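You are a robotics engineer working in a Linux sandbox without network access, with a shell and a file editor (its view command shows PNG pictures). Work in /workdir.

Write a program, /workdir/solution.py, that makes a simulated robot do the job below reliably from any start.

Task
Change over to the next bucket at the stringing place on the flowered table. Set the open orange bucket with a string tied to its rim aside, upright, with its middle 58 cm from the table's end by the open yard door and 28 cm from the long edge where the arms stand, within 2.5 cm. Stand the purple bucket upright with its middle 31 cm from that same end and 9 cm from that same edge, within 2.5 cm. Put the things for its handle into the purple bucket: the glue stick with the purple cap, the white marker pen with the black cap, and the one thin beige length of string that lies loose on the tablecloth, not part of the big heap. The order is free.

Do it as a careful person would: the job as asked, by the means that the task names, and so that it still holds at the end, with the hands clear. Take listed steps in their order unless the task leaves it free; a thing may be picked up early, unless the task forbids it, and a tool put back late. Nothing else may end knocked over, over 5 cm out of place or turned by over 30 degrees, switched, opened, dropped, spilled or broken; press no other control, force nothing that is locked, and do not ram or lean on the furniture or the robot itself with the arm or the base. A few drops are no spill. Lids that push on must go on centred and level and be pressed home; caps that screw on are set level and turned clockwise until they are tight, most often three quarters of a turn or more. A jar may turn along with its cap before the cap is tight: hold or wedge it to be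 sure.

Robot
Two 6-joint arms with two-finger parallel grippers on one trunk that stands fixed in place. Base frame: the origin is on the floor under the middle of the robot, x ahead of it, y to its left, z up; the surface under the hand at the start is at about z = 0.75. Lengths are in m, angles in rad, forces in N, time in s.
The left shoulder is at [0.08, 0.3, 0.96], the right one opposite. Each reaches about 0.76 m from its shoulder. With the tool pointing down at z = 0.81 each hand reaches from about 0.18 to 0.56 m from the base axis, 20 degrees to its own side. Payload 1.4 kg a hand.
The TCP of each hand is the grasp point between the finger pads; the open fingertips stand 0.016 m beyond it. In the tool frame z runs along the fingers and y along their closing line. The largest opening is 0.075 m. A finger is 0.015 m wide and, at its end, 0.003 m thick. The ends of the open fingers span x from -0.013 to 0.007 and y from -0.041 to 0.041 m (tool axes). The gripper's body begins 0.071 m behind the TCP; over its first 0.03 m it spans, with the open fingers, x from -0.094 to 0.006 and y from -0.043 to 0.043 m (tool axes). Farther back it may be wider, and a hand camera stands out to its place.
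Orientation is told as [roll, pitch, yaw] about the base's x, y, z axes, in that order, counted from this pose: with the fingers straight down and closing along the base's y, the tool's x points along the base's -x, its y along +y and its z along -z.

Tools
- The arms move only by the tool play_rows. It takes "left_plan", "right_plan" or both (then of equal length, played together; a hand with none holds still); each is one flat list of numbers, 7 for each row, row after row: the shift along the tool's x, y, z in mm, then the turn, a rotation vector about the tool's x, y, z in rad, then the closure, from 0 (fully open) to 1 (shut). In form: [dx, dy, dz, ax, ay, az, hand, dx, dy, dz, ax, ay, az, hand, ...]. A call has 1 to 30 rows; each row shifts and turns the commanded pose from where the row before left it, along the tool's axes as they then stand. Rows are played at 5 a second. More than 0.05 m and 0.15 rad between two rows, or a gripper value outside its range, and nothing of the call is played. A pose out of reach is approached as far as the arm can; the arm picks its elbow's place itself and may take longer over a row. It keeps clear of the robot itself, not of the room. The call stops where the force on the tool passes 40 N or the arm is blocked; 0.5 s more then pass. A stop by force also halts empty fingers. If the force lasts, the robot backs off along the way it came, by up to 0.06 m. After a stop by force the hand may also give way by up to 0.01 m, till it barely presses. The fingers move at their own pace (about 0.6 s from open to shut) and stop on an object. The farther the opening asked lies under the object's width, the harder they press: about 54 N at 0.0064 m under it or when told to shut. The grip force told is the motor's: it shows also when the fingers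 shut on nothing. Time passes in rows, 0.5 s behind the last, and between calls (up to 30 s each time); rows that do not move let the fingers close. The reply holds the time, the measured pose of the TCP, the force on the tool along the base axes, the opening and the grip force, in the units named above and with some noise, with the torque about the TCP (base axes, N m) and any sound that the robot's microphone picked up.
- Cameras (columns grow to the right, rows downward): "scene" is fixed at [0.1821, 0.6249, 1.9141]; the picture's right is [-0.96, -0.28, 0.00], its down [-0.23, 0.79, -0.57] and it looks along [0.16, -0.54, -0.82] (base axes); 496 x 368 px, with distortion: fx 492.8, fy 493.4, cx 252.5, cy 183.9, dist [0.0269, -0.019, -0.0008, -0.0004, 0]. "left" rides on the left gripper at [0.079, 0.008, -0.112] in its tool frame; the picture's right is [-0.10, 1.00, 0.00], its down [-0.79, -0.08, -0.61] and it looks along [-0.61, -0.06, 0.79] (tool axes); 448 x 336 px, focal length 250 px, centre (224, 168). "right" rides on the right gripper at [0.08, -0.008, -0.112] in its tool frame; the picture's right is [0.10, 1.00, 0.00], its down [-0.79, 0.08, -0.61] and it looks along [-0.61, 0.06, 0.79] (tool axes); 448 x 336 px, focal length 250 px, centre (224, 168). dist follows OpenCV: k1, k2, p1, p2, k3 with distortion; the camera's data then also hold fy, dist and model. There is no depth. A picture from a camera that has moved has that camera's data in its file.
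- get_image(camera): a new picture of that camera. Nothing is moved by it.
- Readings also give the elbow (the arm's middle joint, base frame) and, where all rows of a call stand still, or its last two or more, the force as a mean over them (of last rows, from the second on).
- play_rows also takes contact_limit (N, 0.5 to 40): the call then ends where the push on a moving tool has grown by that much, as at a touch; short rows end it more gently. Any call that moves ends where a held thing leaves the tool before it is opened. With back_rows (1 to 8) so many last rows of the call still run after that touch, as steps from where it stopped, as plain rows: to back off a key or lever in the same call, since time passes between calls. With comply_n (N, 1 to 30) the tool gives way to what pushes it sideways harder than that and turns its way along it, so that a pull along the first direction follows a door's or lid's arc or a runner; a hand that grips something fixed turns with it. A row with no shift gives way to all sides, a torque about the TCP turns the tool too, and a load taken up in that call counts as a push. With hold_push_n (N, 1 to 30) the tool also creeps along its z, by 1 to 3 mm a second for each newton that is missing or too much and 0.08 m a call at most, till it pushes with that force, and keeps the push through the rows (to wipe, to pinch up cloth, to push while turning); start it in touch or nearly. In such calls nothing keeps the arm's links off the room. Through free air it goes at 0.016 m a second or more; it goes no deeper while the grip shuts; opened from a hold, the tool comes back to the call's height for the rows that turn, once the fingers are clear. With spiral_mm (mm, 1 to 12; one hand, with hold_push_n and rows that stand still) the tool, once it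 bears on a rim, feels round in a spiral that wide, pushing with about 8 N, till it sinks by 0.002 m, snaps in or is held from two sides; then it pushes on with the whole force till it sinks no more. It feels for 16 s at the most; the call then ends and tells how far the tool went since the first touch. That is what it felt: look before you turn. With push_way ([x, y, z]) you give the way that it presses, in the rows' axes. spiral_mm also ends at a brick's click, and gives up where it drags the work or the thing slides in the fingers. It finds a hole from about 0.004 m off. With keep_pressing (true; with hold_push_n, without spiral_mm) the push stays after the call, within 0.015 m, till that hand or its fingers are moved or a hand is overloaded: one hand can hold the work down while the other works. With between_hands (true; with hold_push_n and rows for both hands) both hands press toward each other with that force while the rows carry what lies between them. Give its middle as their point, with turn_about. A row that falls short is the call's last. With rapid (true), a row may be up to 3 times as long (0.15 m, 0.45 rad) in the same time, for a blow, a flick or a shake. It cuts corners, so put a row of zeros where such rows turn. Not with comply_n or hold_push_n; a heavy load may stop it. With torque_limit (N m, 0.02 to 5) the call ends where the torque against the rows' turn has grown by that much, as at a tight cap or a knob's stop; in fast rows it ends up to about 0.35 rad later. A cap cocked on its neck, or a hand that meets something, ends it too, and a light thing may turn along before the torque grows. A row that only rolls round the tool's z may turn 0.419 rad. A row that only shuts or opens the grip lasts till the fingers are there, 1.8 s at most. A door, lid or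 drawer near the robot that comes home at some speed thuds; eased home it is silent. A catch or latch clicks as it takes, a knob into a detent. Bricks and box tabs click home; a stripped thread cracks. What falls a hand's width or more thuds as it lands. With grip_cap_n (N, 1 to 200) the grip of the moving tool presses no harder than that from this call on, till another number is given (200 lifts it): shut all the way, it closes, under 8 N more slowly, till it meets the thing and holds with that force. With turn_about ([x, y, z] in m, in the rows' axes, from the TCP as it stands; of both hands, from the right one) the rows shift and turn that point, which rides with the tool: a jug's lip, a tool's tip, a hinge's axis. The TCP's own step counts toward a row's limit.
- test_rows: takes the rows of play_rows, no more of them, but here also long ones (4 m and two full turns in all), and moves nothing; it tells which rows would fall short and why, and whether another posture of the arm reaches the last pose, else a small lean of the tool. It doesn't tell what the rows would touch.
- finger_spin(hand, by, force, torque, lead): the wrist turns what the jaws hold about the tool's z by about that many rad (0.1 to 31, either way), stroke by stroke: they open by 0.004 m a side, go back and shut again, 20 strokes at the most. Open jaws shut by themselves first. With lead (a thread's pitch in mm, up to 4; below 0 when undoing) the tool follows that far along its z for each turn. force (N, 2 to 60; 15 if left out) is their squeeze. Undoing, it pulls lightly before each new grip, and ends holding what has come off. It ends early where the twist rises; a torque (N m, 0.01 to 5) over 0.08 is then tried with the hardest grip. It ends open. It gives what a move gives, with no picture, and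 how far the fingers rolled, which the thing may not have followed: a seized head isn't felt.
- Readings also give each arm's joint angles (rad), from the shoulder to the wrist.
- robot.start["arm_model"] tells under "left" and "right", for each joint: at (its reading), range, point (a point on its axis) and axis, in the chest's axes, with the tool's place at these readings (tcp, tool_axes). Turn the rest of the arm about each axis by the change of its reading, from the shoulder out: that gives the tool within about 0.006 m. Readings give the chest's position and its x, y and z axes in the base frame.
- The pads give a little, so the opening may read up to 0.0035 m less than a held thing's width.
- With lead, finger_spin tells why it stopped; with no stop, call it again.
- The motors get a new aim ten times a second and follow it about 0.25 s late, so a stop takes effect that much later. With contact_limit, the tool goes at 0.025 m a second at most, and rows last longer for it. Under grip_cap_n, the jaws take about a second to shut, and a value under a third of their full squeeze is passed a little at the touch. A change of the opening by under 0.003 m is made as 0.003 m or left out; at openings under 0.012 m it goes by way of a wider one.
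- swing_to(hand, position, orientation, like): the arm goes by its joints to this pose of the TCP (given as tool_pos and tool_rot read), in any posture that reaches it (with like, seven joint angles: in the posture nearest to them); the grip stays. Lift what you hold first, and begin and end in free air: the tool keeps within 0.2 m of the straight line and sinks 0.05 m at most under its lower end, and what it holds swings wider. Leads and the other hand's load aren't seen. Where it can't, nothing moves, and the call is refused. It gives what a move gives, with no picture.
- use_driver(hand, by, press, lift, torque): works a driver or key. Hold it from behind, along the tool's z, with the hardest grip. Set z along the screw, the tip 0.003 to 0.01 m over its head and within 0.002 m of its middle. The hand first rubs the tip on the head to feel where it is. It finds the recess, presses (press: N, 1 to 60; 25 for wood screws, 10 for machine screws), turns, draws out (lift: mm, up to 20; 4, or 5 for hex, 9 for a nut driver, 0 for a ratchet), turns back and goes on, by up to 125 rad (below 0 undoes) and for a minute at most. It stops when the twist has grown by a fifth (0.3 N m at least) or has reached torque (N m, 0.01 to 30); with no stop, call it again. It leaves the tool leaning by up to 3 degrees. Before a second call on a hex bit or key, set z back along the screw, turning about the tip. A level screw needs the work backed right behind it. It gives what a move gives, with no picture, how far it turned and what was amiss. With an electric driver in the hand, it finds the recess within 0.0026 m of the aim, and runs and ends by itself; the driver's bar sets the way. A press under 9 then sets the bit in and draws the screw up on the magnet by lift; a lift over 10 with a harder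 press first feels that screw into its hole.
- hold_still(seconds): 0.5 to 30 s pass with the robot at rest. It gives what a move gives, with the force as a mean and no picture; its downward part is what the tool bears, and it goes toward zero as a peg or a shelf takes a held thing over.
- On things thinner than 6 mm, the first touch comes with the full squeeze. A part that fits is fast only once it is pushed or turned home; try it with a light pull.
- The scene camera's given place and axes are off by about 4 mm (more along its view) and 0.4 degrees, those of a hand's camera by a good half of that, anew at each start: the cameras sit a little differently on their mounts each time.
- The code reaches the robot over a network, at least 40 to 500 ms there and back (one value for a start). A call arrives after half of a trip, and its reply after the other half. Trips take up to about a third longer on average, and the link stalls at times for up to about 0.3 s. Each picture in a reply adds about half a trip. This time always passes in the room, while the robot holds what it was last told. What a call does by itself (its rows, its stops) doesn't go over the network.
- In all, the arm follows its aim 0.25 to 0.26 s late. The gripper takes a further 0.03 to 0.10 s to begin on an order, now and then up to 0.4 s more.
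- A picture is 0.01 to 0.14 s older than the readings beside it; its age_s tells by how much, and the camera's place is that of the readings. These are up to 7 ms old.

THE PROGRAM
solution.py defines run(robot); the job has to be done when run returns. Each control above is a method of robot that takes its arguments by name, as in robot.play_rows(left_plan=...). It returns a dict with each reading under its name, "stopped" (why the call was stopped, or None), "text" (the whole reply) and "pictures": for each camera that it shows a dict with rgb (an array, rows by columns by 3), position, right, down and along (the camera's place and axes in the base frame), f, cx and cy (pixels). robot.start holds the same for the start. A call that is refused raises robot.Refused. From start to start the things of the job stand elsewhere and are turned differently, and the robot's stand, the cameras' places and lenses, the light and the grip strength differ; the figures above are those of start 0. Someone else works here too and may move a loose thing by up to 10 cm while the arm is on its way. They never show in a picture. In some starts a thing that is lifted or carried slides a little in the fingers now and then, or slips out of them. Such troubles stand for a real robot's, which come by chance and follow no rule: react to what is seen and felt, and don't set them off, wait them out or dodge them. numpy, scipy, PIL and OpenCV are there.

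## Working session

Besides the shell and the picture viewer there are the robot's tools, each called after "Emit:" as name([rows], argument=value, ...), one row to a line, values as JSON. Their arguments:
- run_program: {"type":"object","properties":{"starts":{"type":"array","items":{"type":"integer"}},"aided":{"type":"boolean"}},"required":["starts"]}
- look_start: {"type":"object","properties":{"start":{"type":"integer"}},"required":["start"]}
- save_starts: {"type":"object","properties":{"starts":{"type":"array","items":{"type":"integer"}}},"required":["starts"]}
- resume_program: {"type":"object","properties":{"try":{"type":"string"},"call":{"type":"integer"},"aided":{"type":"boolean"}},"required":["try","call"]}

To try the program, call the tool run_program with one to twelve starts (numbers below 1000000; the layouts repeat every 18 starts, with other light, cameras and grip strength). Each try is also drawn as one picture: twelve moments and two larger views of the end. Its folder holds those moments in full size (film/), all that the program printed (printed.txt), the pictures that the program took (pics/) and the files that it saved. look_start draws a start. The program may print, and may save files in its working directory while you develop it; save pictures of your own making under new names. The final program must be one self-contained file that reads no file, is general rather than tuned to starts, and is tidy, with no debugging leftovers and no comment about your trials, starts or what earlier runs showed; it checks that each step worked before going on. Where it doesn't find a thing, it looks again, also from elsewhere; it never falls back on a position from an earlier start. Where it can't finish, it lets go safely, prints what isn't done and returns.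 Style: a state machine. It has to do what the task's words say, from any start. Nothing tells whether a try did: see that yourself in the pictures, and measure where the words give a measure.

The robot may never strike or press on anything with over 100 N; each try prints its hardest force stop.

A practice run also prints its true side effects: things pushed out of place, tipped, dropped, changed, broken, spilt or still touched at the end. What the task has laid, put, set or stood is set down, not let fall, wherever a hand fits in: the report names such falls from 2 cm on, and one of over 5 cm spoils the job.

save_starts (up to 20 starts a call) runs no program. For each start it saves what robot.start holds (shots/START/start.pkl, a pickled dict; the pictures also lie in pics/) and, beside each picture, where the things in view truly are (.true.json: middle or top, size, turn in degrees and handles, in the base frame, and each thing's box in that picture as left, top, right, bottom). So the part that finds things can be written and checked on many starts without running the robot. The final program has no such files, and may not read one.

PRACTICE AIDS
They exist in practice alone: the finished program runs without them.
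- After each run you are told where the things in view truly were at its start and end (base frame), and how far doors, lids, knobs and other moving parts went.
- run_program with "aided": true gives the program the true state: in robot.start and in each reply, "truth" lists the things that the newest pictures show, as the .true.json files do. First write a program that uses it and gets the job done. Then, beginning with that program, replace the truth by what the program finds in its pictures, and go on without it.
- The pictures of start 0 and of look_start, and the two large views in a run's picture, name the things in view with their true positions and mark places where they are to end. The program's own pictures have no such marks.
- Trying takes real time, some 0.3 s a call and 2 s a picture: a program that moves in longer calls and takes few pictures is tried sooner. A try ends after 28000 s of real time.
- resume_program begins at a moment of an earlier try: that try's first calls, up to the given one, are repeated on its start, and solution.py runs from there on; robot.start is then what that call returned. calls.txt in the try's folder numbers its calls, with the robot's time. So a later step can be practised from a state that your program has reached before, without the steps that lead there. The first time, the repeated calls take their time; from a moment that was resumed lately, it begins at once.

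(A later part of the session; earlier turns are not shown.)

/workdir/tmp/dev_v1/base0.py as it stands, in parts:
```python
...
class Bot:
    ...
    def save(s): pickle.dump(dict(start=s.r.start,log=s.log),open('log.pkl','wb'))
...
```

```bash
cd /workdir && wc dev/p5_job.py && sed -n 1,420p dev/p5_job.py
```

```text
  481  2006 21019 dev/p5_job.py
# ----------------------------------------------------------------------------- state machine

class State(Enum):
    SURVEY = auto()
    CHOOSE = auto()
    REACH_BUCKET = auto()
    GRIP_BUCKET = auto()
    CARRY_BUCKET = auto()
    SET_BUCKET_DOWN = auto()
    FIND_ITEM = auto()
    REACH_ITEM = auto()
    GRIP_ITEM = auto()
    CARRY_ITEM = auto()
    STOW_ITEM = auto()
    CHECK_ITEM = auto()
    RECOVER = auto()
    INSPECT = auto()
    FINISH = auto()
    DONE = auto()


class Job:
    """Each state is the method of its name; it checks its own work and returns the next state."""

    MAX_SURVEYS = 2
    MAX_ATTEMPTS = 8
    MAX_STEPS = 260
    WELL_PLACED = 0.011
    HOVER = 0.06

    # Side, x, y and yaw in degrees of the first looks along the table; the later ones are spares.
    SURVEY_VIEWS = (('right', 0.38, -0.33, 65), ('right', 0.39, -0.13, -70),
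                    ('left', 0.37, 0.21, 85), ('left', 0.43, 0.22, 25),
                    ('left', 0.4, 0.2, -75), ('right', 0.42, -0.1, 30),
                    ('left', 0.44, 0.3, 60), ('left', 0.34, 0.15, 60), ('left', 0.4, 0.42, 90))

    def __init__(self, robot):
        self.link = Link(robot)
        self.arms = [Arm(self.link, side) for side in ('left', 'right')]
        self.room = Room()
        self.surveys, self.surveyed = 0, False
        self.arm = self.thing = None
        self.plan = NO_PLAN
        self.holding = False
        self.cleared = Counter()
        self.set_down = {}
        self.pickup = self.lost = None
        self.released = NO_SPHERES
        self.may_carry_on = False
        self.grip_cost = 0.0

    def run(self):
        state, steps = State.SURVEY, 0
        while state is not State.DONE:
            steps += 1
            if steps > self.MAX_STEPS and state is State.CHOOSE:
                state = State.FINISH
            try:
                state = getattr(self, state.name.lower())()
            except SETBACKS as setback:
                print(f'{state.name}: {setback}')
                failed_again = state is State.RECOVER or steps > self.MAX_STEPS
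                state = State.FINISH if failed_again else State.RECOVER

    # Moving about and looking.

    def use(self, arm):
        """Lets one arm work, with the other one out of its way."""
        if self.arm not in (None, arm):
            self.arm.travel(self.arm.rest, self.room.obstacles())
        self.arm = arm

    def look(self):
        picture = self.arm.look(self.room.cloth)
        return picture, self.room.find_buckets(picture)

    def views_of(self, target, count, height=RIM_Z + 0.035):
        """Pictures of the target from different sides, each with the buckets that it shows."""
        eyes = []
        for _ in range(count):
            arms = [self.arm] if self.holding else self.arms
            plan = plan_view(arms, self.room, target, eyes, height)
            if not plan.arm:
                return
            self.use(plan.arm)
            self.arm.travel(plan.poses, self.room.obstacles())
            if not self.holding:
                self.arm.set_gap(FULL_GAP)
            picture, buckets = self.look()
            eyes.append(picture.eye)
            yield picture, buckets

    def overview(self):
        self.use(None)
        picture = self.link.picture('scene')
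        return picture, self.room.find_buckets(picture)

    def glance(self):
        """The buckets that the scene camera sees past the arms."""
        return self.room.find_buckets(self.link.picture('scene'))

    def confirm(self, bucket):
        """Whether the bucket shows to the scene camera, or else in a look at where it was."""
        return bucket in self.glance() or any(
            bucket in buckets for _, buckets in self.views_of(bucket.centre, 2))

    def search(self, near):
        """Pictures of where a thing was, then of the whole table, nearest parts first."""
        if near is not None:
            yield from self.views_of(near, 2)
        yield self.overview()
        spots = [self.room.table.point(place)
                 for place in zip(*combinations((0.07, 0.22, 0.38), np.arange(0.1, 0.95, 0.16)))]
        origin = self.room.table.point(PURPLE_PLACE) if near is None else near
        for spot in sorted(spots, key=lambda spot: apart(spot, origin)):
            yield from self.views_of(spot, 1, TABLE_Z + STACK_HEIGHT + 0.035)

    def find_bucket(self, bucket):
        near = None if bucket.centre is None else at_height(bucket.centre, RIM_Z - 0.05)
        bucket.missing = True
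        if not any(bucket in buckets for _, buckets in self.search(near)):
            bucket.attempts = self.MAX_ATTEMPTS
            raise Setback(f'the {bucket.name} is not seen standing on the table')

    def begin(self, thing):
        self.thing = thing
        thing.attempts += 1
        return State.REACH_BUCKET if isinstance(thing, Bucket) else State.FIND_ITEM

    def may_try(self, thing):
        return thing.attempts < self.MAX_ATTEMPTS

    # What to do next.

    def survey(self):
        room = self.room
        self.surveys += 1
        for arm in self.arms:
            arm.follow([arm.raised(arm.pose, place_of(arm.rest)[2])], 0.03)
            arm.travel(arm.rest, room.obstacles())
        room.study(self.link.picture('scene'))
        pictures = []
        for number, (side, x, y, yaw) in enumerate(self.SURVEY_VIEWS):
            if number >= 4 and room.table.corner is not None and all(
                    bucket.centre is not None for bucket in room.buckets):
                break
            self.use(next(arm for arm in self.arms if arm.side == side))
            view = make_pose((x, y, TABLE_Z + 0.245), attitude(np.radians(yaw)))
            self.arm.travel(self.arm.raised(view, 0.0), room.obstacles())
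            picture = self.arm.look(room.cloth)
            if self.arm.calibration.done:
                room.study(picture)
                pictures.append(picture)
        if room.table.corner is None:
            raise Setback("the table's corner is not seen")
        room.heap.fit(room.table)
        for bucket in room.buckets:
            if bucket.centre is None:
                self.find_bucket(bucket)
            bucket.attempts = 0
        for item in room.items:
            for picture in pictures:
                if item.find(picture, room):
                    break
        self.surveyed = True
        return State.CHOOSE

    def choose(self):
        """First both buckets are moved, then the items fetched, then the buckets set exactly."""
        room = self.room
        if not self.surveyed:
            return State.SURVEY if self.surveys < self.MAX_SURVEYS else State.FINISH
        astray = [bucket for bucket in room.buckets
                  if room.miss(bucket) > self.WELL_PLACED and self.may_try(bucket)]
        for bucket in astray:
            if bucket not in self.set_down or apart(bucket.centre, self.set_down[bucket]) > 0.03:
                return self.begin(bucket)
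        for item in room.items:
            if item not in room.stowed and self.may_try(item):
                return self.begin(item)
        if astray:
            return self.begin(min(astray, key=lambda bucket: bucket.attempts))
        return State.INSPECT

    def grip_among(self, item, *things):
        """The best grip at the item if only these of the things that can be moved were there."""
        room = self.room
        obstacles = room.obstacles(*room.items, *room.buckets) + list(things)
        return plan_grip(self.arms, room, item, obstacles)

    def space_to_leave(self, bucket):
        """Spheres round what the bucket would hinder: grips at items, the purple bucket's way."""
        room, spheres = self.room, [NO_SPHERES]
        at_place = bucket.moved_to(room.table.point(bucket.place))
        for item in filter(self.may_try, room.loose_items()):
            free = self.grip_among(item)
            if self.grip_among(item, bucket, at_place).cost > free.cost + 1.2:
                poses = column_above(free.poses, (0.0, 0.04, 0.08))
                spheres.append(free.arm.spheres(poses, item.gap).reshape(-1, 4))
        if bucket is room.orange and room.purple not in self.set_down:
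            way = np.linspace(room.purple.centre, room.table.point(PURPLE_PLACE), 8)
            spheres.append(spheres_at(at_height(way, RIM_Z), BUCKET_RIM - 0.015))
        return np.concatenate(spheres)

    # Moving a bucket.

    def reach_bucket(self):
        room, bucket = self.room, self.thing
        keep_free, steady = self.space_to_leave(bucket), False
        for looks in range(5):
            way = plan_way(room, bucket, keep_free)
            self.plan = NO_PLAN if way is None else plan_carry(self.arms, room, bucket, way)
            if not self.plan.arm or apart(way[0], way[-1]) < 0.005:
                self.set_down[bucket] = bucket.centre
                raise Setback(f'there is no clear way for the {bucket.name}')
            hover = shifted(self.plan.poses[0], self.HOVER * UP)
            if looks and self.is_at(hover):
                return State.GRIP_BUCKET
            self.use(self.plan.arm)
            self.arm.travel(hover, room.obstacles())
            self.arm.set_gap(bucket.gap)
            expected = bucket.centre
            if not looks:
                self.glance()
            seen = bucket in self.look()[1]
            if steady and apart(bucket.centre, expected) < 0.008:
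                return State.GRIP_BUCKET
            if not seen:
                self.find_bucket(bucket)
            steady = apart(bucket.centre, expected) < 0.02
        raise Setback(f'the {bucket.name} does not stay in its place')

    def is_at(self, pose):
        miss = difference(self.plan.arm.pose, pose)
        return self.arm is self.plan.arm and norm(miss[:3]) < 0.03 and norm(miss[3:]) < 0.3

    def grip_bucket(self):
        arm, grip = self.arm, self.plan.poses[0]
        arm.follow([shifted(grip, 0.045 * UP)])
        arm.settle(shifted(grip, 0.042 * UP), 0.004)
        if arm.feel_down(place_of(grip)[2], 0.003) > 0.012:
            raise Setback(f'the fingers met something above the {self.thing.name}')
        arm.settle(grip, 0.003)
        self.close_on_thing(grip)
        return State.CARRY_BUCKET

    def close_on_thing(self, grip):
        self.arm.set_gap(0.0)
        self.holding, self.pickup, self.may_carry_on = True, grip, False
        self.check_hold()

    def has_hold(self):
        """The opening tells whether a bucket or a stick is between the fingers."""
        return self.holding and self.arm.gap >= self.thing.least_gap

    def check_hold(self):
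        if not self.has_hold():
            raise Setback(f'the {self.thing.name} is not between the fingers')

    def carry_bucket(self):
        arm, bucket = self.arm, self.thing
        poses = shifted(self.plan.poses, bucket.LIFT * UP)
        grip_to_centre = carried(np.linalg.inv(arm.pose), bucket.centre[None])
        try:
            arm.follow(poses[:1], 0.012)
            arm.settle(poses[0], 0.008)
            self.check_hold()
            arm.follow(poses[1:], 0.02)
            self.check_hold()
        finally:
            bucket.centre = at_height(carried(arm.pose, grip_to_centre)[0], TABLE_Z)
        return State.SET_BUCKET_DOWN

    def set_bucket_down(self):
        arm, bucket, end = self.arm, self.thing, self.plan.poses[-1]
        arm.follow([shifted(end, 0.018 * UP)], 0.01)
        arm.settle(shifted(end, 0.018 * UP), 0.003)
        arm.feel_down(place_of(end)[2], 0.008)
        self.let_go(bucket.gap)
        arm.follow([shifted(end, self.HOVER * UP)], 0.015)
        if bucket not in self.look()[1]:
            self.find_bucket(bucket)
        self.set_down[bucket] = bucket.centre
        return State.CHOOSE

    def let_go(self, gap):
        if self.holding and isinstance(self.thing, Item):
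            self.thing.let_go_at = at_height(place_of(self.arm.pose), TABLE_Z)
        self.arm.set_gap(gap)
        self.holding, self.arm.load = False, NO_SPHERES

    # Fetching an item.

    def find_item(self):
        room, item = self.room, self.thing
        near = item.let_go_at if item.centre is None else item.centre
        may_be_inside = (item.centre is None and near is not None
                         and apart(near, room.purple.centre) < 0.17)
        item.centre = None
        for picture, buckets in self.search(near):
            if item.find(picture, room):
                if norm(item.centre - picture.eye) < 0.42 or any(
                        item.find(closer, room) for closer, _ in self.views_of(item.centre, 1)):
                    for bucket in room.buckets:
                        if bucket not in buckets and apart(bucket.centre, item.centre) < 0.27:
                            self.confirm(bucket)
                    return State.REACH_ITEM
                item.centre = None
            if (may_be_inside and not picture.is_overview and room.purple in buckets
                    and room.find_in_bucket(item, picture)):
                return State.CHOOSE
        item.attempts += self.MAX_ATTEMPTS // 2
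        raise Setback(f'the {item.name} is not seen on the table')

    def hindrance(self, item):
        """A bucket or another item that had better be taken out of the way of the item's grip."""
        room = self.room
        sticks = [other for other in room.loose_items() if other not in (item, room.string)]
        for others, staying in ((room.buckets, ()), (sticks, room.buckets)):
            free = self.grip_among(item, *staying)
            for other in filter(self.may_try, others):
                if (self.cleared[item, other] < 2
                        and self.grip_among(item, other, *staying).cost > free.cost + 2.0):
                    self.cleared[item, other] += 1
                    return other
        return None

    def reach_item(self):
        room, item = self.room, self.thing
        for looks in range(4):
            inertia = 4.0 if looks else 0.5
            self.plan = plan_grip(self.arms, room, item, room.obstacles(item), inertia)
            hover = self.plan.arm and shifted(self.plan.poses, self.HOVER * UP)
            if looks and self.plan.arm and self.is_at(hover):
                return State.GRIP_ITEM
            other = self.hindrance(item)
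            if other is not None:
                return self.begin(other)
            if not self.plan.arm:
                raise Setback(f'there is no room to grip the {item.name}')
            self.use(self.plan.arm)
            self.arm.travel(shifted(hover, 0.0 if item.upright else 0.04 * UP), room.obstacles())
            self.arm.set_gap(item.gap)
            picture, _ = self.look()
            if not item.find(picture, room, partly=True):
                item.failed_grips.append(self.plan.poses)
                raise Setback(f'the {item.name} is not where it was seen')
            if not item.upright:
                self.arm.follow([hover])
        raise Setback(f'the {item.name} does not stay in its place')

    def grip_item(self):
        arm, item, room, grip = self.arm, self.thing, self.room, self.plan.poses
        near = shifted(grip, (0.04 if item.upright else 0.025) * UP)
        arm.follow([near], 0.015)
        arm.settle(near)
        if arm.feel_down(place_of(grip)[2], 0.002 if item.upright else 0.018) > 0.012:
            raise Setback(f'the fingers met something above the {item.name}')
        if item.upright:
            arm.settle(grip)
        elif item is room.string:
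            arm.set_gap(0.014)
            arm.press(8.0)
        self.close_on_thing(grip)
        arm.load = item.load(make_pose(at_height(place_of(arm.pose), place_of(grip)[2]),
                                       axes_of(arm.pose)))
        lift = max(0.045, TABLE_Z - lowest(carried(grip, arm.load)))
        arm.follow([shifted(grip, 0.045 * UP), arm.raised(grip, place_of(grip)[2] + lift)], 0.012)
        self.check_hold()
        if item is room.string and item.stayed_behind(self.look()[0], room, place_of(grip)):
            raise Setback(f'the {item.name} still lies on the table')
        item.centre, self.may_carry_on, self.grip_cost = None, True, min(self.plan.cost, 11)
        return State.CARRY_ITEM

    def carry_item(self):
        arm, item, room = self.arm, self.thing, self.room
        confirmed = False
        for _ in range(4):
            self.plan = plan_release(arm, item, room)
            if self.plan.cost > max(8, self.grip_cost + 2) + 3 * len(item.failed_grips):
                self.may_carry_on = False
                raise Setback(f'the {item.name} can not be set into the bucket as it is held')
            arm.travel(self.plan.poses[0], room.obstacles(), 0.025)
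            self.check_hold()
            if confirmed:
                return State.STOW_ITEM
            expected = room.purple.centre
            if not (room.purple in self.look()[1] or self.confirm(room.purple)):
                self.may_carry_on, self.lost = False, room.purple
                raise Setback('the purple bucket is not where it was seen')
            confirmed = apart(room.purple.centre, expected) < 0.02
        raise Setback('the purple bucket does not stay in its place')

    def stow_item(self):
        arm, item, room = self.arm, self.thing, self.room
        above, inside, release = self.plan.poses
        arm.settle(above, 0.005)
        arm.follow([inside], 0.012)
        arm.settle(inside, 0.003)
        arm.follow([shifted(release, 0.025 * UP)], 0.01)
        arm.settle(shifted(release, 0.025 * UP), 0.003)
        solid = isinstance(item, Stick)
        height = arm.feel_down(place_of(release)[2], 0.015 if solid else 0.003)
        if height > 0.02:
            room.snags.append(lower_end(carried(arm.pose, arm.load)) - room.purple.centre)
            raise Setback(f'the {item.name} met something above the floor of the bucket')
        if solid and height > -0.015:
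            arm.press(2.5)
        self.check_hold()
        self.released = carried(arm.pose, arm.load) if solid else NO_SPHERES
        self.let_go(arm.gap + 0.014)
        arm.follow([inside, shifted(inside, 0.05 * UP)], 0.012)
        return State.CHECK_ITEM

    def check_item(self):
        room, item = self.room, self.thing
        for picture, buckets in self.views_of(at_height(room.purple.centre, FLOOR_Z), 3):
            if room.purple in buckets and room.find_in_bucket(item, picture, self.released):
                return State.CHOOSE
        raise Setback(f'the {item.name} is not seen in the bucket')
```

```bash
cd /workdir && ls runs | tail -20; for d in runs/035*; do echo "== $d"; ls $d | head -20; done 2>/dev/null | head -40; cat tmp/show.sh
```

```text
033_start579
033_start610
034_start103
034_start213
034_start547
034_start552
034_start564
034_start601
035_start700
035_start701
035_start702
035_start703
035_start704
035_start705
035_start706
035_start707
035_start708
035_start709
035_start710
035_start711
== runs/035_start700
calls.txt
film
film.png
pics
printed.txt
solution.py
== runs/035_start701
calls.txt
film
film.png
pics
printed.txt
solution.py
== runs/035_start702
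calls.txt
film
film.png
pics
printed.txt
solution.py
== runs/035_start703
calls.txt
film
film.png
pics
printed.txt
solution.py
== runs/035_start704
calls.txt
film
film.png
pics
printed.txt
solution.py
== runs/035_start705
calls.txt
film
film.png
pics
#!/bin/sh
# show.sh RUN PATTERN N width [skip]  -- truths are printed only when changed
python - "$@" <<'P'
import sys,re
a=sys.argv[1:]; L=open(f'/workdir/runs/{a[0]}/dbg.txt').read().replace('tNone','').replace(', ',',').replace(',750]',']').split('\n')
last={}; out=[]
for l in L:
    if 'pic ' in l:
        def f(m):
            k,v=m.group(1),m.group(2); same=last.get(k)==v; last[k]=v; return '' if same else m.group(0)
        l=re.sub(r' ([OPSGM])(\[[-\d,]+\](?:t\d+)?)',f,l)
    l=re.sub(r" err \[.*?\] \[.*?\]",'',l).replace("('new',",'(').replace('   sees ','=').replace('.0,',',').replace('.0]',']')
    l=re.sub(r' cpu [\d.]+','',l); l=re.sub(r' +',' ',l)
    if l.startswith(' at ') and out: out[-1]+=l
    elif not l.startswith('CHOOSE'): out.append(l)
idx=[i for i,l in enumerate(out) if re.search(a[1],l)]; i=idx[int(a[4]) if len(a)>4 else 0]
for l in out[i:i+int(a[2])]: print(l[:int(a[3]) if len(a)>3 else 200])
P
```

```bash
cd /workdir && sed -n 420,481p dev/p5_job.py
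```

```text
        raise Setback(f'the {item.name} is not seen in the bucket')

    # After a setback, and at the end.

    def put_down(self):
        """Sets down what the hand still holds: a bucket where it is, an item near where it was."""
        arm, thing = self.arm, self.thing
        if self.has_hold():
            if not isinstance(thing, Bucket):
                spot = plan_put_back(arm, self.room, thing, self.pickup)
                arm.travel(shifted(spot, self.HOVER * UP), self.room.obstacles(thing), 0.025)
            arm.feel_down(place_of(self.pickup)[2], 0.006)
        self.let_go(max(arm.gap + 0.014, 0.03))

    def recover(self):
        arm, thing = self.arm, self.thing
        if arm is None:
            return State.CHOOSE
        if self.has_hold() and self.may_carry_on:
            self.may_carry_on = False
            return State.CARRY_ITEM
        if self.holding and not isinstance(thing, Bucket):
            thing.failed_grips.append(self.pickup)
        self.put_down()
        arm.follow([arm.raised(arm.pose, min(place_of(arm.pose)[2] + 0.08, RIM_Z + 0.06))], 0.015)
        self.overview()
        lost, self.lost = self.lost or thing, None
        if isinstance(lost, Bucket) and self.may_try(lost):
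            self.find_bucket(lost)
        return State.CHOOSE

    def inspect(self):
        """A last look at both buckets, with the hands clear."""
        room = self.room
        _, seen = self.overview()
        for bucket in room.buckets:
            if bucket not in seen and self.may_try(bucket):
                self.find_bucket(bucket)
        if any(room.miss(bucket) > 1.5 * self.WELL_PLACED and self.may_try(bucket)
               for bucket in room.buckets):
            return State.CHOOSE
        return State.FINISH

    def finish(self):
        room = self.room
        try:
            if self.holding:
                self.put_down()
            self.use(None)
        except SETBACKS as setback:
            print(f'The arm stays where it is: {setback}')
        undone = [f'the {item.name} is not in the purple bucket'
                  for item in room.items if item not in room.stowed]
        undone += [f'the {bucket.name} is not at its place' for bucket in room.buckets
                   if room.table.corner is None or bucket.centre is None
                   or room.miss(bucket) > PLACE_TOLERANCE]
        print('Not done: ' + '; '.join(undone) + '.' if undone else 'The job is done.')
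        return State.DONE


def run(robot):
    Job(robot).run()
```

Emit:
run_program(starts=[712,713,714,715,716,717,718,719,720,721,722,723])

```text
start 712: the program ran to its end; ended at 393 s after 226 calls; force stops 0; side effects: none; picture: runs/036_start712/film.png
truly, at the start (base frame, m): paper bucket with a string middle [0.315, 0.01, 0.826], turned -66.0 degrees; work table top [0.5, -0.19, 0.75], turned -90.0 degrees; paper bucket middle [0.49, 0.05, 0.825], turned -90.0 degrees; glue stick middle [0.218, -0.2, 0.798], turned 66.0 degrees; marker pen middle [0.281, -0.129, 0.759], turned 180.0 degrees; stray string middle [0.287, 0.321, 0.751]; string offcut middle [0.401, -0.31, 0.791]; bundle string middle [0.355, -0.274, 0.781]; bundle string middle [0.359, -0.271, 0.779]; bundle string middle [0.361, -0.268, 0.779]; bundle string middle [0.351, -0.277, 0.779]; bundle string middle [0.359, -0.266, 0.779]; bundle string middle [0.351, -0.273, 0.78]; bundle string middle [0.364, -0.266, 0.777]; bundle string middle [0.347, -0.283, 0.78]; bundle string middle [0.353, -0.277, 0.778]
truly, at the end (base frame, m): paper bucket with a string middle [0.482, -0.143, 0.826], turned -122.0 degrees; paper bucket middle [0.29, 0.123, 0.825], turned -68.0 degrees; glue stick middle [0.25, 0.124, 0.808], turned 69.0 degrees; marker pen middle [0.289, 0.125, 0.781], turned -123.0 degrees; stray string middle [0.272, 0.084, 0.764]; string offcut middle [0.262, -0.403, 0.782]; long loose string middle [0.352, -0.414, 0.803]; string heap middle [0.354, -0.412, 0.773]; string offcut middle [0.276, -0.313, 0.766]; bundle string middle [0.345, -0.285, 0.78]; bundle string middle [0.347, -0.285, 0.779]; bundle string middle [0.341, -0.282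, 0.778]; bundle string middle [0.347, -0.283, 0.78]; string offcut middle [0.401, -0.31, 0.791]; tumbler middle [0.29, -0.73, 0.796], turned -90.0 degrees; bundle string middle [0.343, -0.277, 0.779]
STOW_ITEM: the glue stick met something above the floor of the bucket
The job is done.

start 713: the program ran to its end; ended at 364 s after 198 calls; force stops 0; side effects: none; picture: runs/036_start713/film.png
truly, at the start (base frame, m): paper bucket with a string middle [0.415, -0.04, 0.826], turned -66.0 degrees; work table top [0.6, -0.24, 0.75], turned -90.0 degrees; paper bucket middle [0.59, 0.0, 0.825], turned -90.0 degrees; glue stick middle [0.367, -0.235, 0.798], turned -98.0 degrees; marker pen middle [0.37, -0.18, 0.759], turned 0.0 degrees; stray string middle [0.387, 0.271, 0.751]; bundle string middle [0.443, -0.327, 0.779]; bundle string middle [0.448, -0.326, 0.78]; bundle string middle [0.451, -0.323, 0.78]; bundle string middle [0.441, -0.332, 0.778]; bundle string middle [0.445, -0.335, 0.78]; bundle string middle [0.447, -0.333, 0.78]; bundle string middle [0.451, -0.327, 0.779]; bundle string middle [0.455, -0.324, 0.781]; bundle string middle [0.447, -0.335, 0.779]; bundle string middle [0.449, -0.326, 0.777]
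truly, at the end (base frame, m): paper bucket with a string middle [0.578, -0.188, 0.826], turned -91.0 degrees; paper bucket middle [0.39, 0.083, 0.825], turned -70.0 degrees; glue stick middle [0.35, 0.094, 0.807], turned -33.0 degrees; marker pen middle [0.387, 0.044, 0.821], turned 70.0 degrees; stray string middle [0.389, 0.058, 0.759]; string offcut middle [0.362, -0.453, 0.782]; long loose string middle [0.452, -0.464, 0.803]; string offcut middle [0.376, -0.363, 0.766]; string heap middle [0.454, -0.462, 0.773]; bundle string middle [0.445, -0.335, 0.78]; bundle string middle [0.441, -0.332, 0.778]; bundle string middle [0.447, -0.335, 0.779]; bundle string middle [0.447, -0.333, 0.78]; bundle string middle [0.443, -0.327, 0.779]; bundle string middle [0.448, -0.326, 0.78]; bundle string middle [0.451, -0.327, 0.779]
The job is done.

start 714: the program ran to its end; ended at 384 s after 214 calls; force stops 0; side effects: none; picture: runs/036_start714/film.png
truly, at the start (base frame, m): paper bucket with a string middle [0.365, -0.09, 0.826], turned -66.0 degrees; work table top [0.55, -0.29, 0.75], turned -90.0 degrees; paper bucket middle [0.54, -0.05, 0.825], turned -90.0 degrees; glue stick middle [0.292, -0.302, 0.798], turned 155.0 degrees; marker pen middle [0.32, -0.23, 0.759], turned 0.0 degrees; stray string middle [0.337, 0.221, 0.751]; bundle string middle [0.409, -0.366, 0.779]; bundle string middle [0.411, -0.368, 0.779]; bundle string middle [0.414, -0.366, 0.777]; bundle string middle [0.41, -0.367, 0.777]; bundle string middle [0.401, -0.373, 0.78]; bundle string middle [0.409, -0.371, 0.779]; bundle string middle [0.405, -0.374, 0.781]; bundle string middle [0.404, -0.372, 0.779]; bundle string middle [0.405, -0.371, 0.777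]; bundle string middle [0.398, -0.376, 0.78]
truly, at the end (base frame, m): paper bucket with a string middle [0.528, -0.245, 0.826], turned -95.0 degrees; paper bucket middle [0.342, 0.03, 0.825], turned -67.0 degrees; glue stick middle [0.316, 0.0, 0.807], turned -78.0 degrees; marker pen middle [0.342, 0.026, 0.78], turned -10.0 degrees; stray string middle [0.337, 0.012, 0.76]; string offcut middle [0.312, -0.503, 0.782]; long loose string middle [0.402, -0.514, 0.803]; string offcut middle [0.326, -0.413, 0.766]; string heap middle [0.404, -0.512, 0.773]; bundle string middle [0.395, -0.385, 0.78]; bundle string middle [0.391, -0.382, 0.778]; bundle string middle [0.397, -0.385, 0.779]; bundle string middle [0.397, -0.383, 0.78]; bundle string middle [0.393, -0.377, 0.779]; bundle string middle [0.398, -0.376, 0.78]; bundle string middle [0.401, -0.377, 0.779]
The job is done.

start 715: the program ran to its end; ended at 486 s after 253 calls; force stops 0; side effects: none; picture: runs/036_start715/film.png
truly, at the start (base frame, m): paper bucket with a string middle [0.365, 0.01, 0.826], turned -66.0 degrees; work table top [0.55, -0.19, 0.75], turned -90.0 degrees; paper bucket middle [0.54, 0.05, 0.825], turned -90.0 degrees; glue stick middle [0.262, -0.205, 0.798], turned 159.0 degrees; marker pen middle [0.32, -0.13, 0.759], turned 0.0 degrees; stray string middle [0.337, 0.321, 0.751]; bundle string middle [0.395, -0.285, 0.78]; bundle string middle [0.397, -0.283, 0.78]; bundle string middle [0.397, -0.285, 0.779]; bundle string middle [0.398, -0.276, 0.78]; bundle string middle [0.405, -0.274, 0.781]; bundle string middle [0.401, -0.277, 0.779]; string offcut middle [0.451, -0.31, 0.791]; bundle string middle [0.393, -0.277, 0.779];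 bundle string middle [0.401, -0.273, 0.78]; bundle string middle [0.391, -0.282, 0.778]
truly, at the end (base frame, m): paper bucket with a string middle [0.535, -0.14, 0.826], turned -92.0 degrees; paper bucket middle [0.341, 0.13, 0.825], turned -93.0 degrees; glue stick middle [0.324, 0.096, 0.787], turned -4.0 degrees; marker pen middle [0.345, 0.131, 0.781], turned 89.0 degrees; stray string middle [0.338, 0.154, 0.759]; string offcut middle [0.312, -0.403, 0.782]; long loose string middle [0.402, -0.414, 0.803]; string heap middle [0.404, -0.412, 0.773]; string offcut middle [0.326, -0.313, 0.766]; tumbler middle [0.34, -0.73, 0.796], turned -90.0 degrees; bundle string middle [0.395, -0.285, 0.78]; bundle string middle [0.397, -0.285, 0.779]; bundle string middle [0.391, -0.282, 0.778]; bundle string middle [0.397, -0.283, 0.78]; bundle string middle [0.393, -0.277, 0.779]; string offcut middle [0.451, -0.31, 0.791]
The job is done.

start 716: the program ran to its end; ended at 466 s after 217 calls; force stops 0; side effects: none; picture: runs/036_start716/film.png
truly, at the start (base frame, m): paper bucket with a string middle [0.365, 0.01, 0.826], turned -66.0 degrees; work table top [0.55, -0.19, 0.75], turned -90.0 degrees; paper bucket middle [0.54, 0.05, 0.825], turned -90.0 degrees; glue stick middle [0.299, -0.176, 0.798], turned -173.0 degrees; marker pen middle [0.32, -0.13, 0.759], turned 0.0 degrees; stray string middle [0.337, 0.321, 0.751]; bundle string middle [0.395, -0.285, 0.78]; bundle string middle [0.397, -0.283, 0.78]; bundle string middle [0.397, -0.285, 0.779]; bundle string middle [0.398, -0.276, 0.78]; bundle string middle [0.405, -0.274, 0.781]; string offcut middle [0.451, -0.31, 0.791]; bundle string middle [0.401, -0.277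, 0.779]; bundle string middle [0.393, -0.277, 0.779]; bundle string middle [0.401, -0.273, 0.78]; bundle string middle [0.391, -0.282, 0.778]
truly, at the end (base frame, m): paper bucket with a string middle [0.53, -0.138, 0.826], turned -93.0 degrees; work table top [0.55, -0.19, 0.75], turned -90.0 degrees; paper bucket middle [0.341, 0.128, 0.825], turned -71.0 degrees; glue stick middle [0.302, 0.127, 0.807], turned -116.0 degrees; marker pen middle [0.342, 0.129, 0.779], turned 87.0 degrees; stray string middle [0.323, 0.148, 0.76]; string offcut middle [0.312, -0.403, 0.782]; long loose string middle [0.402, -0.414, 0.803]; string heap middle [0.404, -0.412, 0.773]; string offcut middle [0.326, -0.313, 0.766]; tumbler middle [0.34, -0.73, 0.796], turned -90.0 degrees; bundle string middle [0.395, -0.285, 0.78]; bundle string middle [0.391, -0.282, 0.778]; bundle string middle [0.397, -0.285, 0.779]; bundle string middle [0.397, -0.283, 0.78]; bundle string middle [0.393, -0.277, 0.779]
The job is done.

start 717: the program ran to its end; ended at 440 s after 222 calls; force stops 0; side effects: none; picture: runs/036_start717/film.png
truly, at the start (base frame, m): paper bucket with a string middle [0.365, -0.04, 0.826], turned -66.0 degrees; work table top [0.55, -0.24, 0.75], turned -90.0 degrees; paper bucket middle [0.54, 0.0, 0.825], turned -90.0 degrees; glue stick middle [0.282, -0.258, 0.798], turned 45.0 degrees; marker pen middle [0.32, -0.18, 0.759], turned 0.0 degrees; stray string middle [0.337, 0.271, 0.751]; bundle string middle [0.405, -0.324, 0.781]; bundle string middle [0.401, -0.323, 0.78]; bundle string middle [0.398, -0.326, 0.78]; bundle string middle [0.409, -0.316, 0.779]; bundle string middle [0.411, -0.318, 0.779]; bundle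 string middle [0.409, -0.321, 0.779]; bundle string middle [0.401, -0.327, 0.779]; bundle string middle [0.393, -0.327, 0.779]; bundle string middle [0.404, -0.322, 0.779]; bundle string middle [0.397, -0.333, 0.78]
truly, at the end (base frame, m): paper bucket with a string middle [0.53, -0.188, 0.826], turned -98.0 degrees; paper bucket middle [0.336, 0.08, 0.825], turned -68.0 degrees; glue stick middle [0.324, 0.054, 0.808], turned -161.0 degrees; marker pen middle [0.337, 0.082, 0.78], turned 135.0 degrees; stray string middle [0.314, 0.078, 0.76]; string offcut middle [0.312, -0.453, 0.782]; long loose string middle [0.402, -0.464, 0.803]; string heap middle [0.404, -0.462, 0.773]; string offcut middle [0.326, -0.363, 0.766]; bundle string middle [0.395, -0.335, 0.78]; bundle string middle [0.391, -0.332, 0.778]; bundle string middle [0.397, -0.335, 0.779]; bundle string middle [0.397, -0.333, 0.78]; bundle string middle [0.393, -0.327, 0.779]; bundle string middle [0.398, -0.326, 0.78]; bundle string middle [0.401, -0.327, 0.779]
The job is done.

start 718: the program ran to its end; ended at 540 s after 278 calls; force stops 0; side effects: none; picture: runs/036_start718/film.png
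truly, at the start (base frame, m): paper bucket with a string middle [0.415, -0.09, 0.826], turned -66.0 degrees; work table top [0.6, -0.29, 0.75], turned -90.0 degrees; paper bucket middle [0.59, -0.05, 0.825], turned -90.0 degrees; glue stick middle [0.359, -0.276, 0.798], turned -110.0 degrees; marker pen middle [0.37, -0.23, 0.759], turned 0.0 degrees; stray string middle [0.387, 0.221, 0.751]; bundle string middle [0.443, -0.377, 0.779]; bundle string middle [0.451, -0.373, 0.78]; bundle string middle [0.448, -0.376, 0.78]; bundle string middle [0.459, -0.366, 0.779]; string offcut middle [0.443, -0.326, 0.755]; bundle string middle [0.455, -0.374, 0.781]; bundle string middle [0.454, -0.372, 0.779]; bundle string middle [0.451, -0.377, 0.779]; bundle string middle [0.461, -0.368, 0.779]; bundle string middle [0.441, -0.382, 0.778]
truly, at the end (base frame, m): paper bucket with a string middle [0.581, -0.238, 0.826], turned -91.0 degrees; work table top [0.6, -0.29, 0.75], turned -90.0 degrees; paper bucket middle [0.385, 0.031, 0.825], turned -69.0 degrees; glue stick middle [0.362, 0.032, 0.807], turned -20.0 degrees; marker pen middle [0.386, 0.032, 0.779], turned 89.0 degrees; stray string middle [0.369, 0.023, 0.76]; string offcut middle [0.362, -0.503, 0.782]; string offcut middle [0.376, -0.413, 0.766]; long loose string middle [0.452, -0.514, 0.803]; string heap middle [0.454, -0.512, 0.773]; bundle string middle [0.445, -0.385, 0.78]; bundle string middle [0.441, -0.382, 0.778]; bundle string middle [0.447, -0.385, 0.779]; bundle string middle [0.447, -0.383, 0.78]; bundle string middle [0.443, -0.377, 0.779]; bundle string middle [0.447, -0.376, 0.78]
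The job is done.

start 719: the program ran to its end; ended at 442 s after 210 calls; force stops 0; side effects: none; picture: runs/036_start719/film.png
truly, at the start (base frame, m): paper bucket with a string middle [0.415, -0.04, 0.826], turned -66.0 degrees; work table top [0.6, -0.24, 0.75], turned -90.0 degrees; paper bucket middle [0.59, 0.0, 0.825], turned -90.0 degrees; glue stick middle [0.368, -0.291, 0.798], turned 14.0 degrees; marker pen middle [0.37, -0.18, 0.759], turned 0.0 degrees; stray string middle [0.387, 0.271, 0.751]; bundle string middle [0.443, -0.327, 0.779]; bundle string middle [0.448, -0.326, 0.78]; bundle string middle [0.441, -0.332, 0.778]; bundle string middle [0.445, -0.335, 0.78]; bundle string middle [0.451, -0.323, 0.78]; bundle string middle [0.447, -0.333, 0.78]; bundle string middle [0.451, -0.327, 0.779]; bundle string middle [0.455, -0.324, 0.781]; bundle string middle [0.447, -0.335, 0.779]; bundle string middle [0.449, -0.326, 0.777]
truly, at the end (base frame, m): paper bucket with a string middle [0.578, -0.194, 0.826], turned -88.0 degrees; paper bucket middle [0.385, 0.081, 0.825], turned -76.0 degrees; glue stick middle [0.34, 0.073, 0.807], turned 109.0 degrees; marker pen middle [0.389, 0.078, 0.78], turned 60.0 degrees; stray string middle [0.351, 0.076, 0.759]; string offcut middle [0.362, -0.453, 0.782]; long loose string middle [0.452, -0.464, 0.803]; string offcut middle [0.376, -0.363, 0.766]; string heap middle [0.454, -0.462, 0.773]; bundle string middle [0.445, -0.335, 0.78]; bundle string middle [0.441, -0.332, 0.778]; bundle string middle [0.447, -0.335, 0.779]; bundle string middle [0.447, -0.333, 0.78]; bundle string middle [0.443, -0.327, 0.779]; bundle string middle [0.448, -0.326, 0.78];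 bundle string middle [0.451, -0.327, 0.779]
The job is done.

start 720: the program ran to its end; ended at 532 s after 236 calls; force stops 1, the hardest at 40 N; side effects: none; picture: runs/036_start720/film.png
truly, at the start (base frame, m): paper bucket with a string middle [0.4, -0.092, 0.826], turned -94.0 degrees; work table top [0.6, -0.29, 0.75], turned -90.0 degrees; paper bucket middle [0.59, -0.05, 0.825], turned -90.0 degrees; glue stick middle [0.374, -0.281, 0.798], turned 112.0 degrees; marker pen middle [0.37, -0.23, 0.759], turned 0.0 degrees; stray string middle [0.387, 0.221, 0.751]; bundle string middle [0.451, -0.373, 0.78]; bundle string middle [0.443, -0.377, 0.779]; bundle string middle [0.448, -0.376, 0.78]; bundle string middle [0.459, -0.366, 0.779]; string offcut middle [0.443, -0.326, 0.755]; bundle string middle [0.455, -0.374, 0.781]; bundle string middle [0.454, -0.372, 0.779]; bundle string middle [0.461, -0.368, 0.779]; bundle string middle [0.451, -0.377, 0.779]; bundle string middle [0.455, -0.371, 0.777]
truly, at the end (base frame, m): paper bucket with a string middle [0.581, -0.244, 0.826], turned -124.0 degrees; paper bucket middle [0.395, 0.028, 0.825], turned -46.0 degrees; glue stick middle [0.401, 0.016, 0.771], turned 54.0 degrees; marker pen middle [0.407, 0.026, 0.788], turned 81.0 degrees; string offcut middle [0.362, -0.503, 0.782]; string offcut middle [0.376, -0.413, 0.766]; long loose string middle [0.452, -0.514, 0.803]; string heap middle [0.454, -0.512, 0.773]; bundle string middle [0.445, -0.385, 0.78]; bundle string middle [0.441, -0.382, 0.778]; bundle string middle [0.447, -0.383, 0.78]; bundle string middle [0.447, -0.385, 0.779]; bundle string middle [0.443, -0.377, 0.779]; bundle string middle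 [0.448, -0.376, 0.78]; bundle string middle [0.451, -0.377, 0.779]; bundle string middle [0.451, -0.373, 0.78]
The job is done.

start 721: the program ran to its end; ended at 421 s after 244 calls; force stops 0; side effects: none; picture: runs/036_start721/film.png
truly, at the start (base frame, m): paper bucket with a string middle [0.295, 0.01, 0.826], turned 177.0 degrees; work table top [0.5, -0.19, 0.75], turned -90.0 degrees; paper bucket middle [0.49, 0.05, 0.825], turned -90.0 degrees; glue stick middle [0.263, -0.231, 0.798], turned 174.0 degrees; marker pen middle [0.27, -0.13, 0.759], turned 0.0 degrees; stray string middle [0.287, 0.321, 0.751]; string offcut middle [0.401, -0.31, 0.791]; bundle string middle [0.355, -0.274, 0.781]; bundle string middle [0.359, -0.271, 0.779]; bundle string middle [0.361, -0.268, 0.779]; bundle string middle [0.351, -0.277, 0.779]; bundle string middle [0.359, -0.266, 0.779]; bundle string middle [0.351, -0.273, 0.78]; bundle string middle [0.364, -0.266, 0.777]; bundle string middle [0.347, -0.283, 0.78]; bundle string middle [0.353, -0.277, 0.778]
truly, at the end (base frame, m): paper bucket with a string middle [0.475, -0.139, 0.826], turned 144.0 degrees; paper bucket middle [0.289, 0.129, 0.825], turned -74.0 degrees; glue stick middle [0.279, 0.1, 0.807], turned -33.0 degrees; marker pen middle [0.29, 0.132, 0.78], turned 3.0 degrees; stray string middle [0.275, 0.098, 0.766]; string offcut middle [0.262, -0.403, 0.782]; long loose string middle [0.352, -0.414, 0.803]; string heap middle [0.354, -0.412, 0.773]; string offcut middle [0.276, -0.313, 0.766]; tumbler middle [0.29, -0.73, 0.796], turned -90.0 degrees; bundle string middle [0.345, -0.285, 0.78]; bundle string middle [0.347, -0.285, 0.779]; string offcut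 middle [0.401, -0.31, 0.791]; bundle string middle [0.341, -0.282, 0.778]; bundle string middle [0.347, -0.283, 0.78]; bundle string middle [0.343, -0.277, 0.779]
The job is done.

start 722: the program ran to its end; ended at 384 s after 196 calls; force stops 0; side effects: none; picture: runs/036_start722/film.png
truly, at the start (base frame, m): paper bucket with a string middle [0.415, -0.04, 0.826], turned -66.0 degrees; work table top [0.6, -0.24, 0.75], turned -90.0 degrees; paper bucket middle [0.59, 0.0, 0.825], turned -90.0 degrees; glue stick middle [0.355, -0.25, 0.798], turned -126.0 degrees; marker pen middle [0.37, -0.18, 0.759], turned 0.0 degrees; stray string middle [0.387, 0.271, 0.751]; bundle string middle [0.443, -0.327, 0.779]; bundle string middle [0.448, -0.326, 0.78]; bundle string middle [0.451, -0.323, 0.78]; bundle string middle [0.441, -0.332, 0.778]; bundle string middle [0.445, -0.335, 0.78]; bundle string middle [0.447, -0.333, 0.78]; bundle string middle [0.451, -0.327, 0.779]; bundle string middle [0.455, -0.324, 0.781]; bundle string middle [0.449, -0.326, 0.777]; bundle string middle [0.447, -0.335, 0.779]
truly, at the end (base frame, m): paper bucket with a string middle [0.579, -0.189, 0.826], turned -89.0 degrees; paper bucket middle [0.386, 0.081, 0.825], turned -69.0 degrees; glue stick middle [0.363, 0.089, 0.807], turned -78.0 degrees; marker pen middle [0.388, 0.078, 0.78], turned 56.0 degrees; stray string middle [0.366, 0.102, 0.76]; string offcut middle [0.362, -0.453, 0.782]; long loose string middle [0.452, -0.464, 0.803]; string offcut middle [0.376, -0.363, 0.766]; string heap middle [0.454, -0.462, 0.773]; bundle string middle [0.445, -0.335, 0.78]; bundle string middle [0.441, -0.332, 0.778]; bundle string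 middle [0.447, -0.335, 0.779]; bundle string middle [0.447, -0.333, 0.78]; bundle string middle [0.443, -0.327, 0.779]; bundle string middle [0.448, -0.326, 0.78]; bundle string middle [0.451, -0.323, 0.78]
The job is done.

start 723: the program ran to its end; ended at 535 s after 271 calls; force stops 0; side effects: none; picture: runs/036_start723/film.png
truly, at the start (base frame, m): paper bucket with a string middle [0.315, 0.01, 0.826], turned -66.0 degrees; work table top [0.5, -0.19, 0.75], turned -90.0 degrees; paper bucket middle [0.49, 0.05, 0.825], turned -90.0 degrees; glue stick middle [0.282, -0.235, 0.798], turned 49.0 degrees; marker pen middle [0.27, -0.13, 0.759], turned 0.0 degrees; stray string middle [0.287, 0.321, 0.751]; string offcut middle [0.401, -0.31, 0.791]; bundle string middle [0.355, -0.274, 0.781]; bundle string middle [0.359, -0.271, 0.779]; bundle string middle [0.361, -0.268, 0.779]; bundle string middle [0.351, -0.277, 0.779]; bundle string middle [0.359, -0.266, 0.779]; bundle string middle [0.347, -0.283, 0.78]; bundle string middle [0.364, -0.266, 0.777]; bundle string middle [0.351, -0.273, 0.78]; bundle string middle [0.353, -0.277, 0.778]
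truly, at the end (base frame, m): paper bucket with a string middle [0.48, -0.137, 0.826], turned -107.0 degrees; paper bucket middle [0.292, 0.142, 0.825], turned -70.0 degrees; glue stick middle [0.308, 0.122, 0.807], turned -110.0 degrees; marker pen middle [0.293, 0.143, 0.78], turned 62.0 degrees; stray string middle [0.29, 0.171, 0.76]; string offcut middle [0.262, -0.403, 0.782]; long loose string middle [0.352, -0.414, 0.803]; string heap middle [0.354, -0.412, 0.773]; string offcut middle [0.276, -0.313, 0.766]; tumbler middle [0.29, -0.73, 0.796], turned -90.0 degrees; string offcut middle [0.401, -0.31, 0.791]; bundle string middle [0.345, -0.285, 0.78]; bundle string middle [0.347, -0.285, 0.779]; bundle string middle [0.347, -0.283, 0.78]; bundle string middle [0.341, -0.282, 0.778]; bundle string middle [0.343, -0.277, 0.779]
The job is done.
```

View /workdir/runs/036_start720/film.png

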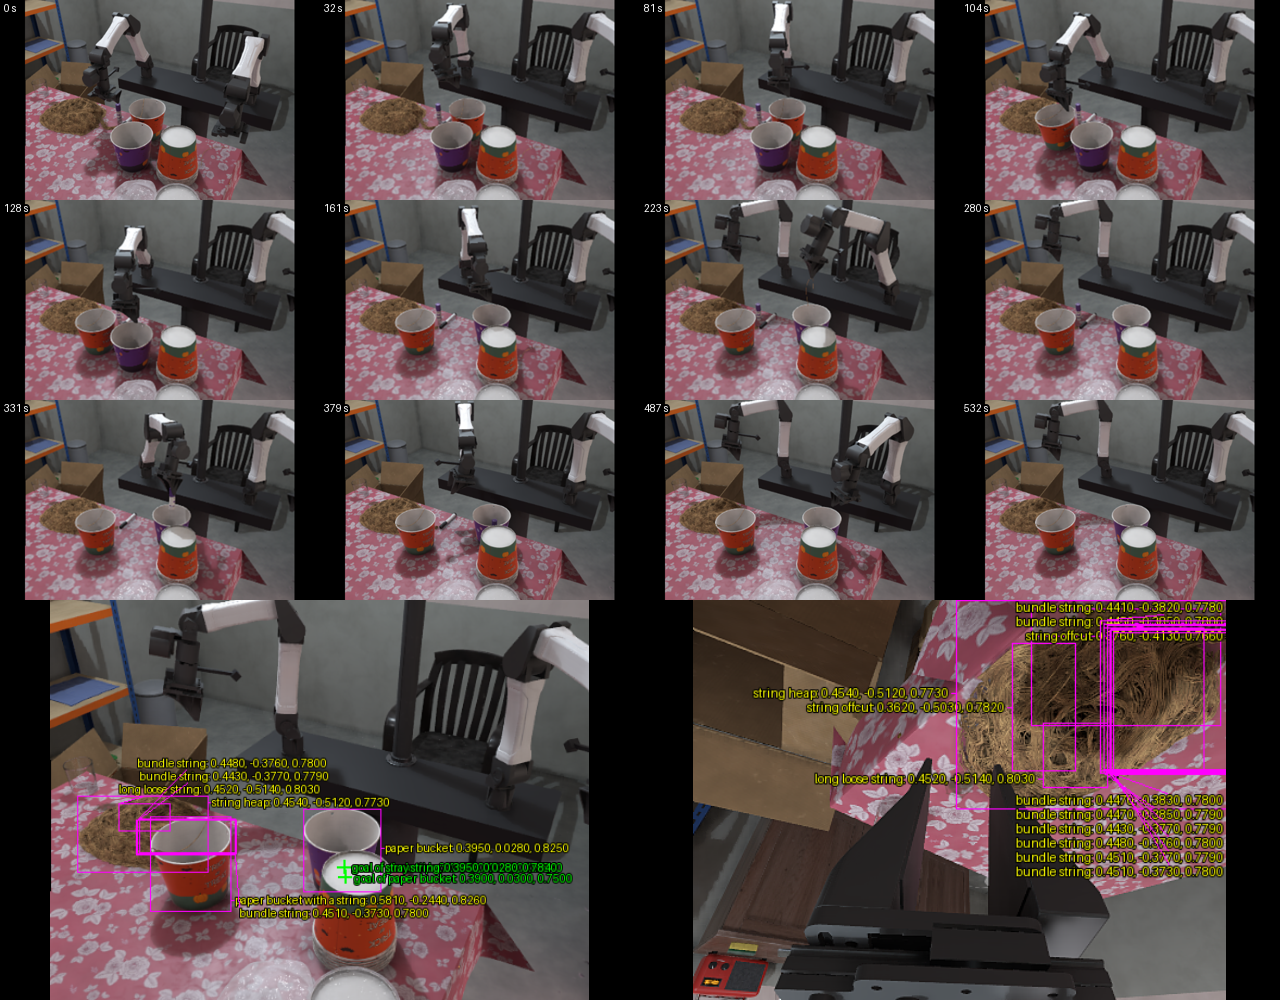

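```bash
cd /workdir/runs/036_start720 && cat printed.txt; ls pics | grep png | tr '\n' ' '; echo; ls film; grep -n -i "stop" calls.txt | cut -c1-300; head -5 calls.txt | cut -c1-300
```

```text
The job is done.
000_left.png 000_right.png 000_scene.png 006_scene.png 010_right.png 014_right.png 018_left.png 021_left.png 027_scene.png 028_right.png 058_right.png 061_scene.png 062_right.png 092_right.png 096_left.png 097_scene.png 102_left.png 122_left.png 125_left.png 145_left.png 151_right.png 152_scene.png 154_right.png 155_scene.png 158_right.png 177_right.png 194_right.png 196_right.png 197_scene.png 198_scene.png 202_right.png 219_right.png 220_scene.png 222_right.png 224_right.png 241_left.png 244_scene.png 245_left.png 271_left.png 273_scene.png 
00_0s.png
01_32s.png
02_81s.png
03_104s.png
04_128s.png
05_161s.png
06_223s.png
07_280s.png
08_331s.png
09_379s.png
10_487s.png
11_532s.png
1 1.8 s play_rows
2 4.8 s play_rows
3 6.6 s play_rows
4 9.6 s play_rows
5 10.1 s get_image
```

```bash
cd /workdir/runs/036_start720 && python - <<'P'
from PIL import Image, ImageDraw
names=['102_left','122_left','125_left','145_left','202_right','222_right','241_left','245_left','271_left']
W,H=448,336
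im=Image.new('RGB',(3*W,3*H))
for i,n in enumerate(names):
    p=Image.open(f'pics/{n}.png').convert('RGB'); ImageDraw.Draw(p).text((4,4),n,fill='yellow'); im.paste(p,((i%3)*W,(i//3)*H))
im.save('/workdir/tmp/m720.png')
P
sed -n 95,236p calls.txt | awk '{printf "%s:%s:%s ", $1,$2,substr($4,1,1)}'; cat pics/271_left.json | head -c 900
```

```text
95:208.1:p 96:209.2:p 97:211.0:p 98:215.0:p 99:215.4:g 100:223.0:p 101:223.4:g 102:228.7:p 103:229.9:p 104:234.9:p 105:236.1:p 106:238.1:p 107:239.2:p 108:240.7:p 109:241.8:p 110:243.0:p 111:244.2:p 112:245.4:p 113:247.1:p 114:250.5:p 115:257.6:p 116:262.4:p 117:264.5:p 118:264.9:g 119:273.6:p 120:279.6:p 121:282.7:p 122:284.5:p 123:284.9:g 124:287.6:g 125:291.1:p 126:291.6:g 127:294.5:g 128:298.3:p 129:300.1:p 130:300.7:g 131:304.7:p 132:305.9:p 133:307.1:p 134:308.3:p 135:309.9:p 136:311.3:p 137:312.7:p 138:313.9:p 139:315.1:p 140:316.4:p 141:317.6:p 142:318.8:p 143:320.1:p 144:322.1:p 145:324.1:p 146:331.1:p 147:331.6:g 148:336.7:p 149:339.7:p 150:340.9:p 151:342.8:p 152:344.2:p 153:345.6:p 154:346.7:p 155:347.9:p 156:349.1:p 157:350.9:p 158:354.4:p 159:361.7:p 160:366.5:p 161:368.3:p 162:368.7:g 163:373.1:p 164:373.6:g 165:377.0:g 166:378.7:g 167:393.4:p 168:396.2:p 169:398.1:p 170:398.6:g 171:402.4:p 172:404.0:p 173:405.3:p 174:406.6:p 175:407.8:p 176:409.3:p 177:410.6:p 178:411.8:p 179:413.0:p 180:414.3:p 181:416.1:p 182:418.0:p 183:421.1:p 184:425.2:p 185:425.6:g 186:427.7:g 187:436.0:p 188:436.4:g 189:446.2:p 190:446.7:g 191:451.5:p 192:454.4:p 193:455.6:p 194:457.5:p 195:458.7:p 196:460.1:p 197:461.3:p 198:462.4:p 199:463.7:p 200:464.9:p 201:466.7:p 202:470.3:p 203:476.3:p 204:480.6:p 205:481.0:g 206:484.9:p 207:486.6:p 208:487.0:g 209:488.8:g 210:492.0:p 211:493.4:p 212:494.8:p 213:496.2:p 214:497.3:p 215:498.5:p 216:499.6:p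 217:500.9:p 218:502.0:p 219:503.2:p 220:505.2:p 221:506.8:p 222:508.0:p 223:509.7:p 224:511.4:p 225:512.6:p 226:513.7:p 227:515.2:p 228:516.4:p 229:517.6:p 230:518.7:p 231:519.9:p 232:522.0:p 233:524.1:p 234:524.5:g 235:530.6:p 236:531.1:g {"position": [0.2408, 0.0368, 1.0503], "right": [-0.6574, 0.7315, -0.1813], "down": [0.5174, 0.613, 0.597], "along": [0.5479, 0.2987, -0.7814], "f": 249.8, "cx": 224.0, "cy": 168.0, "age_s": 0.04}
```

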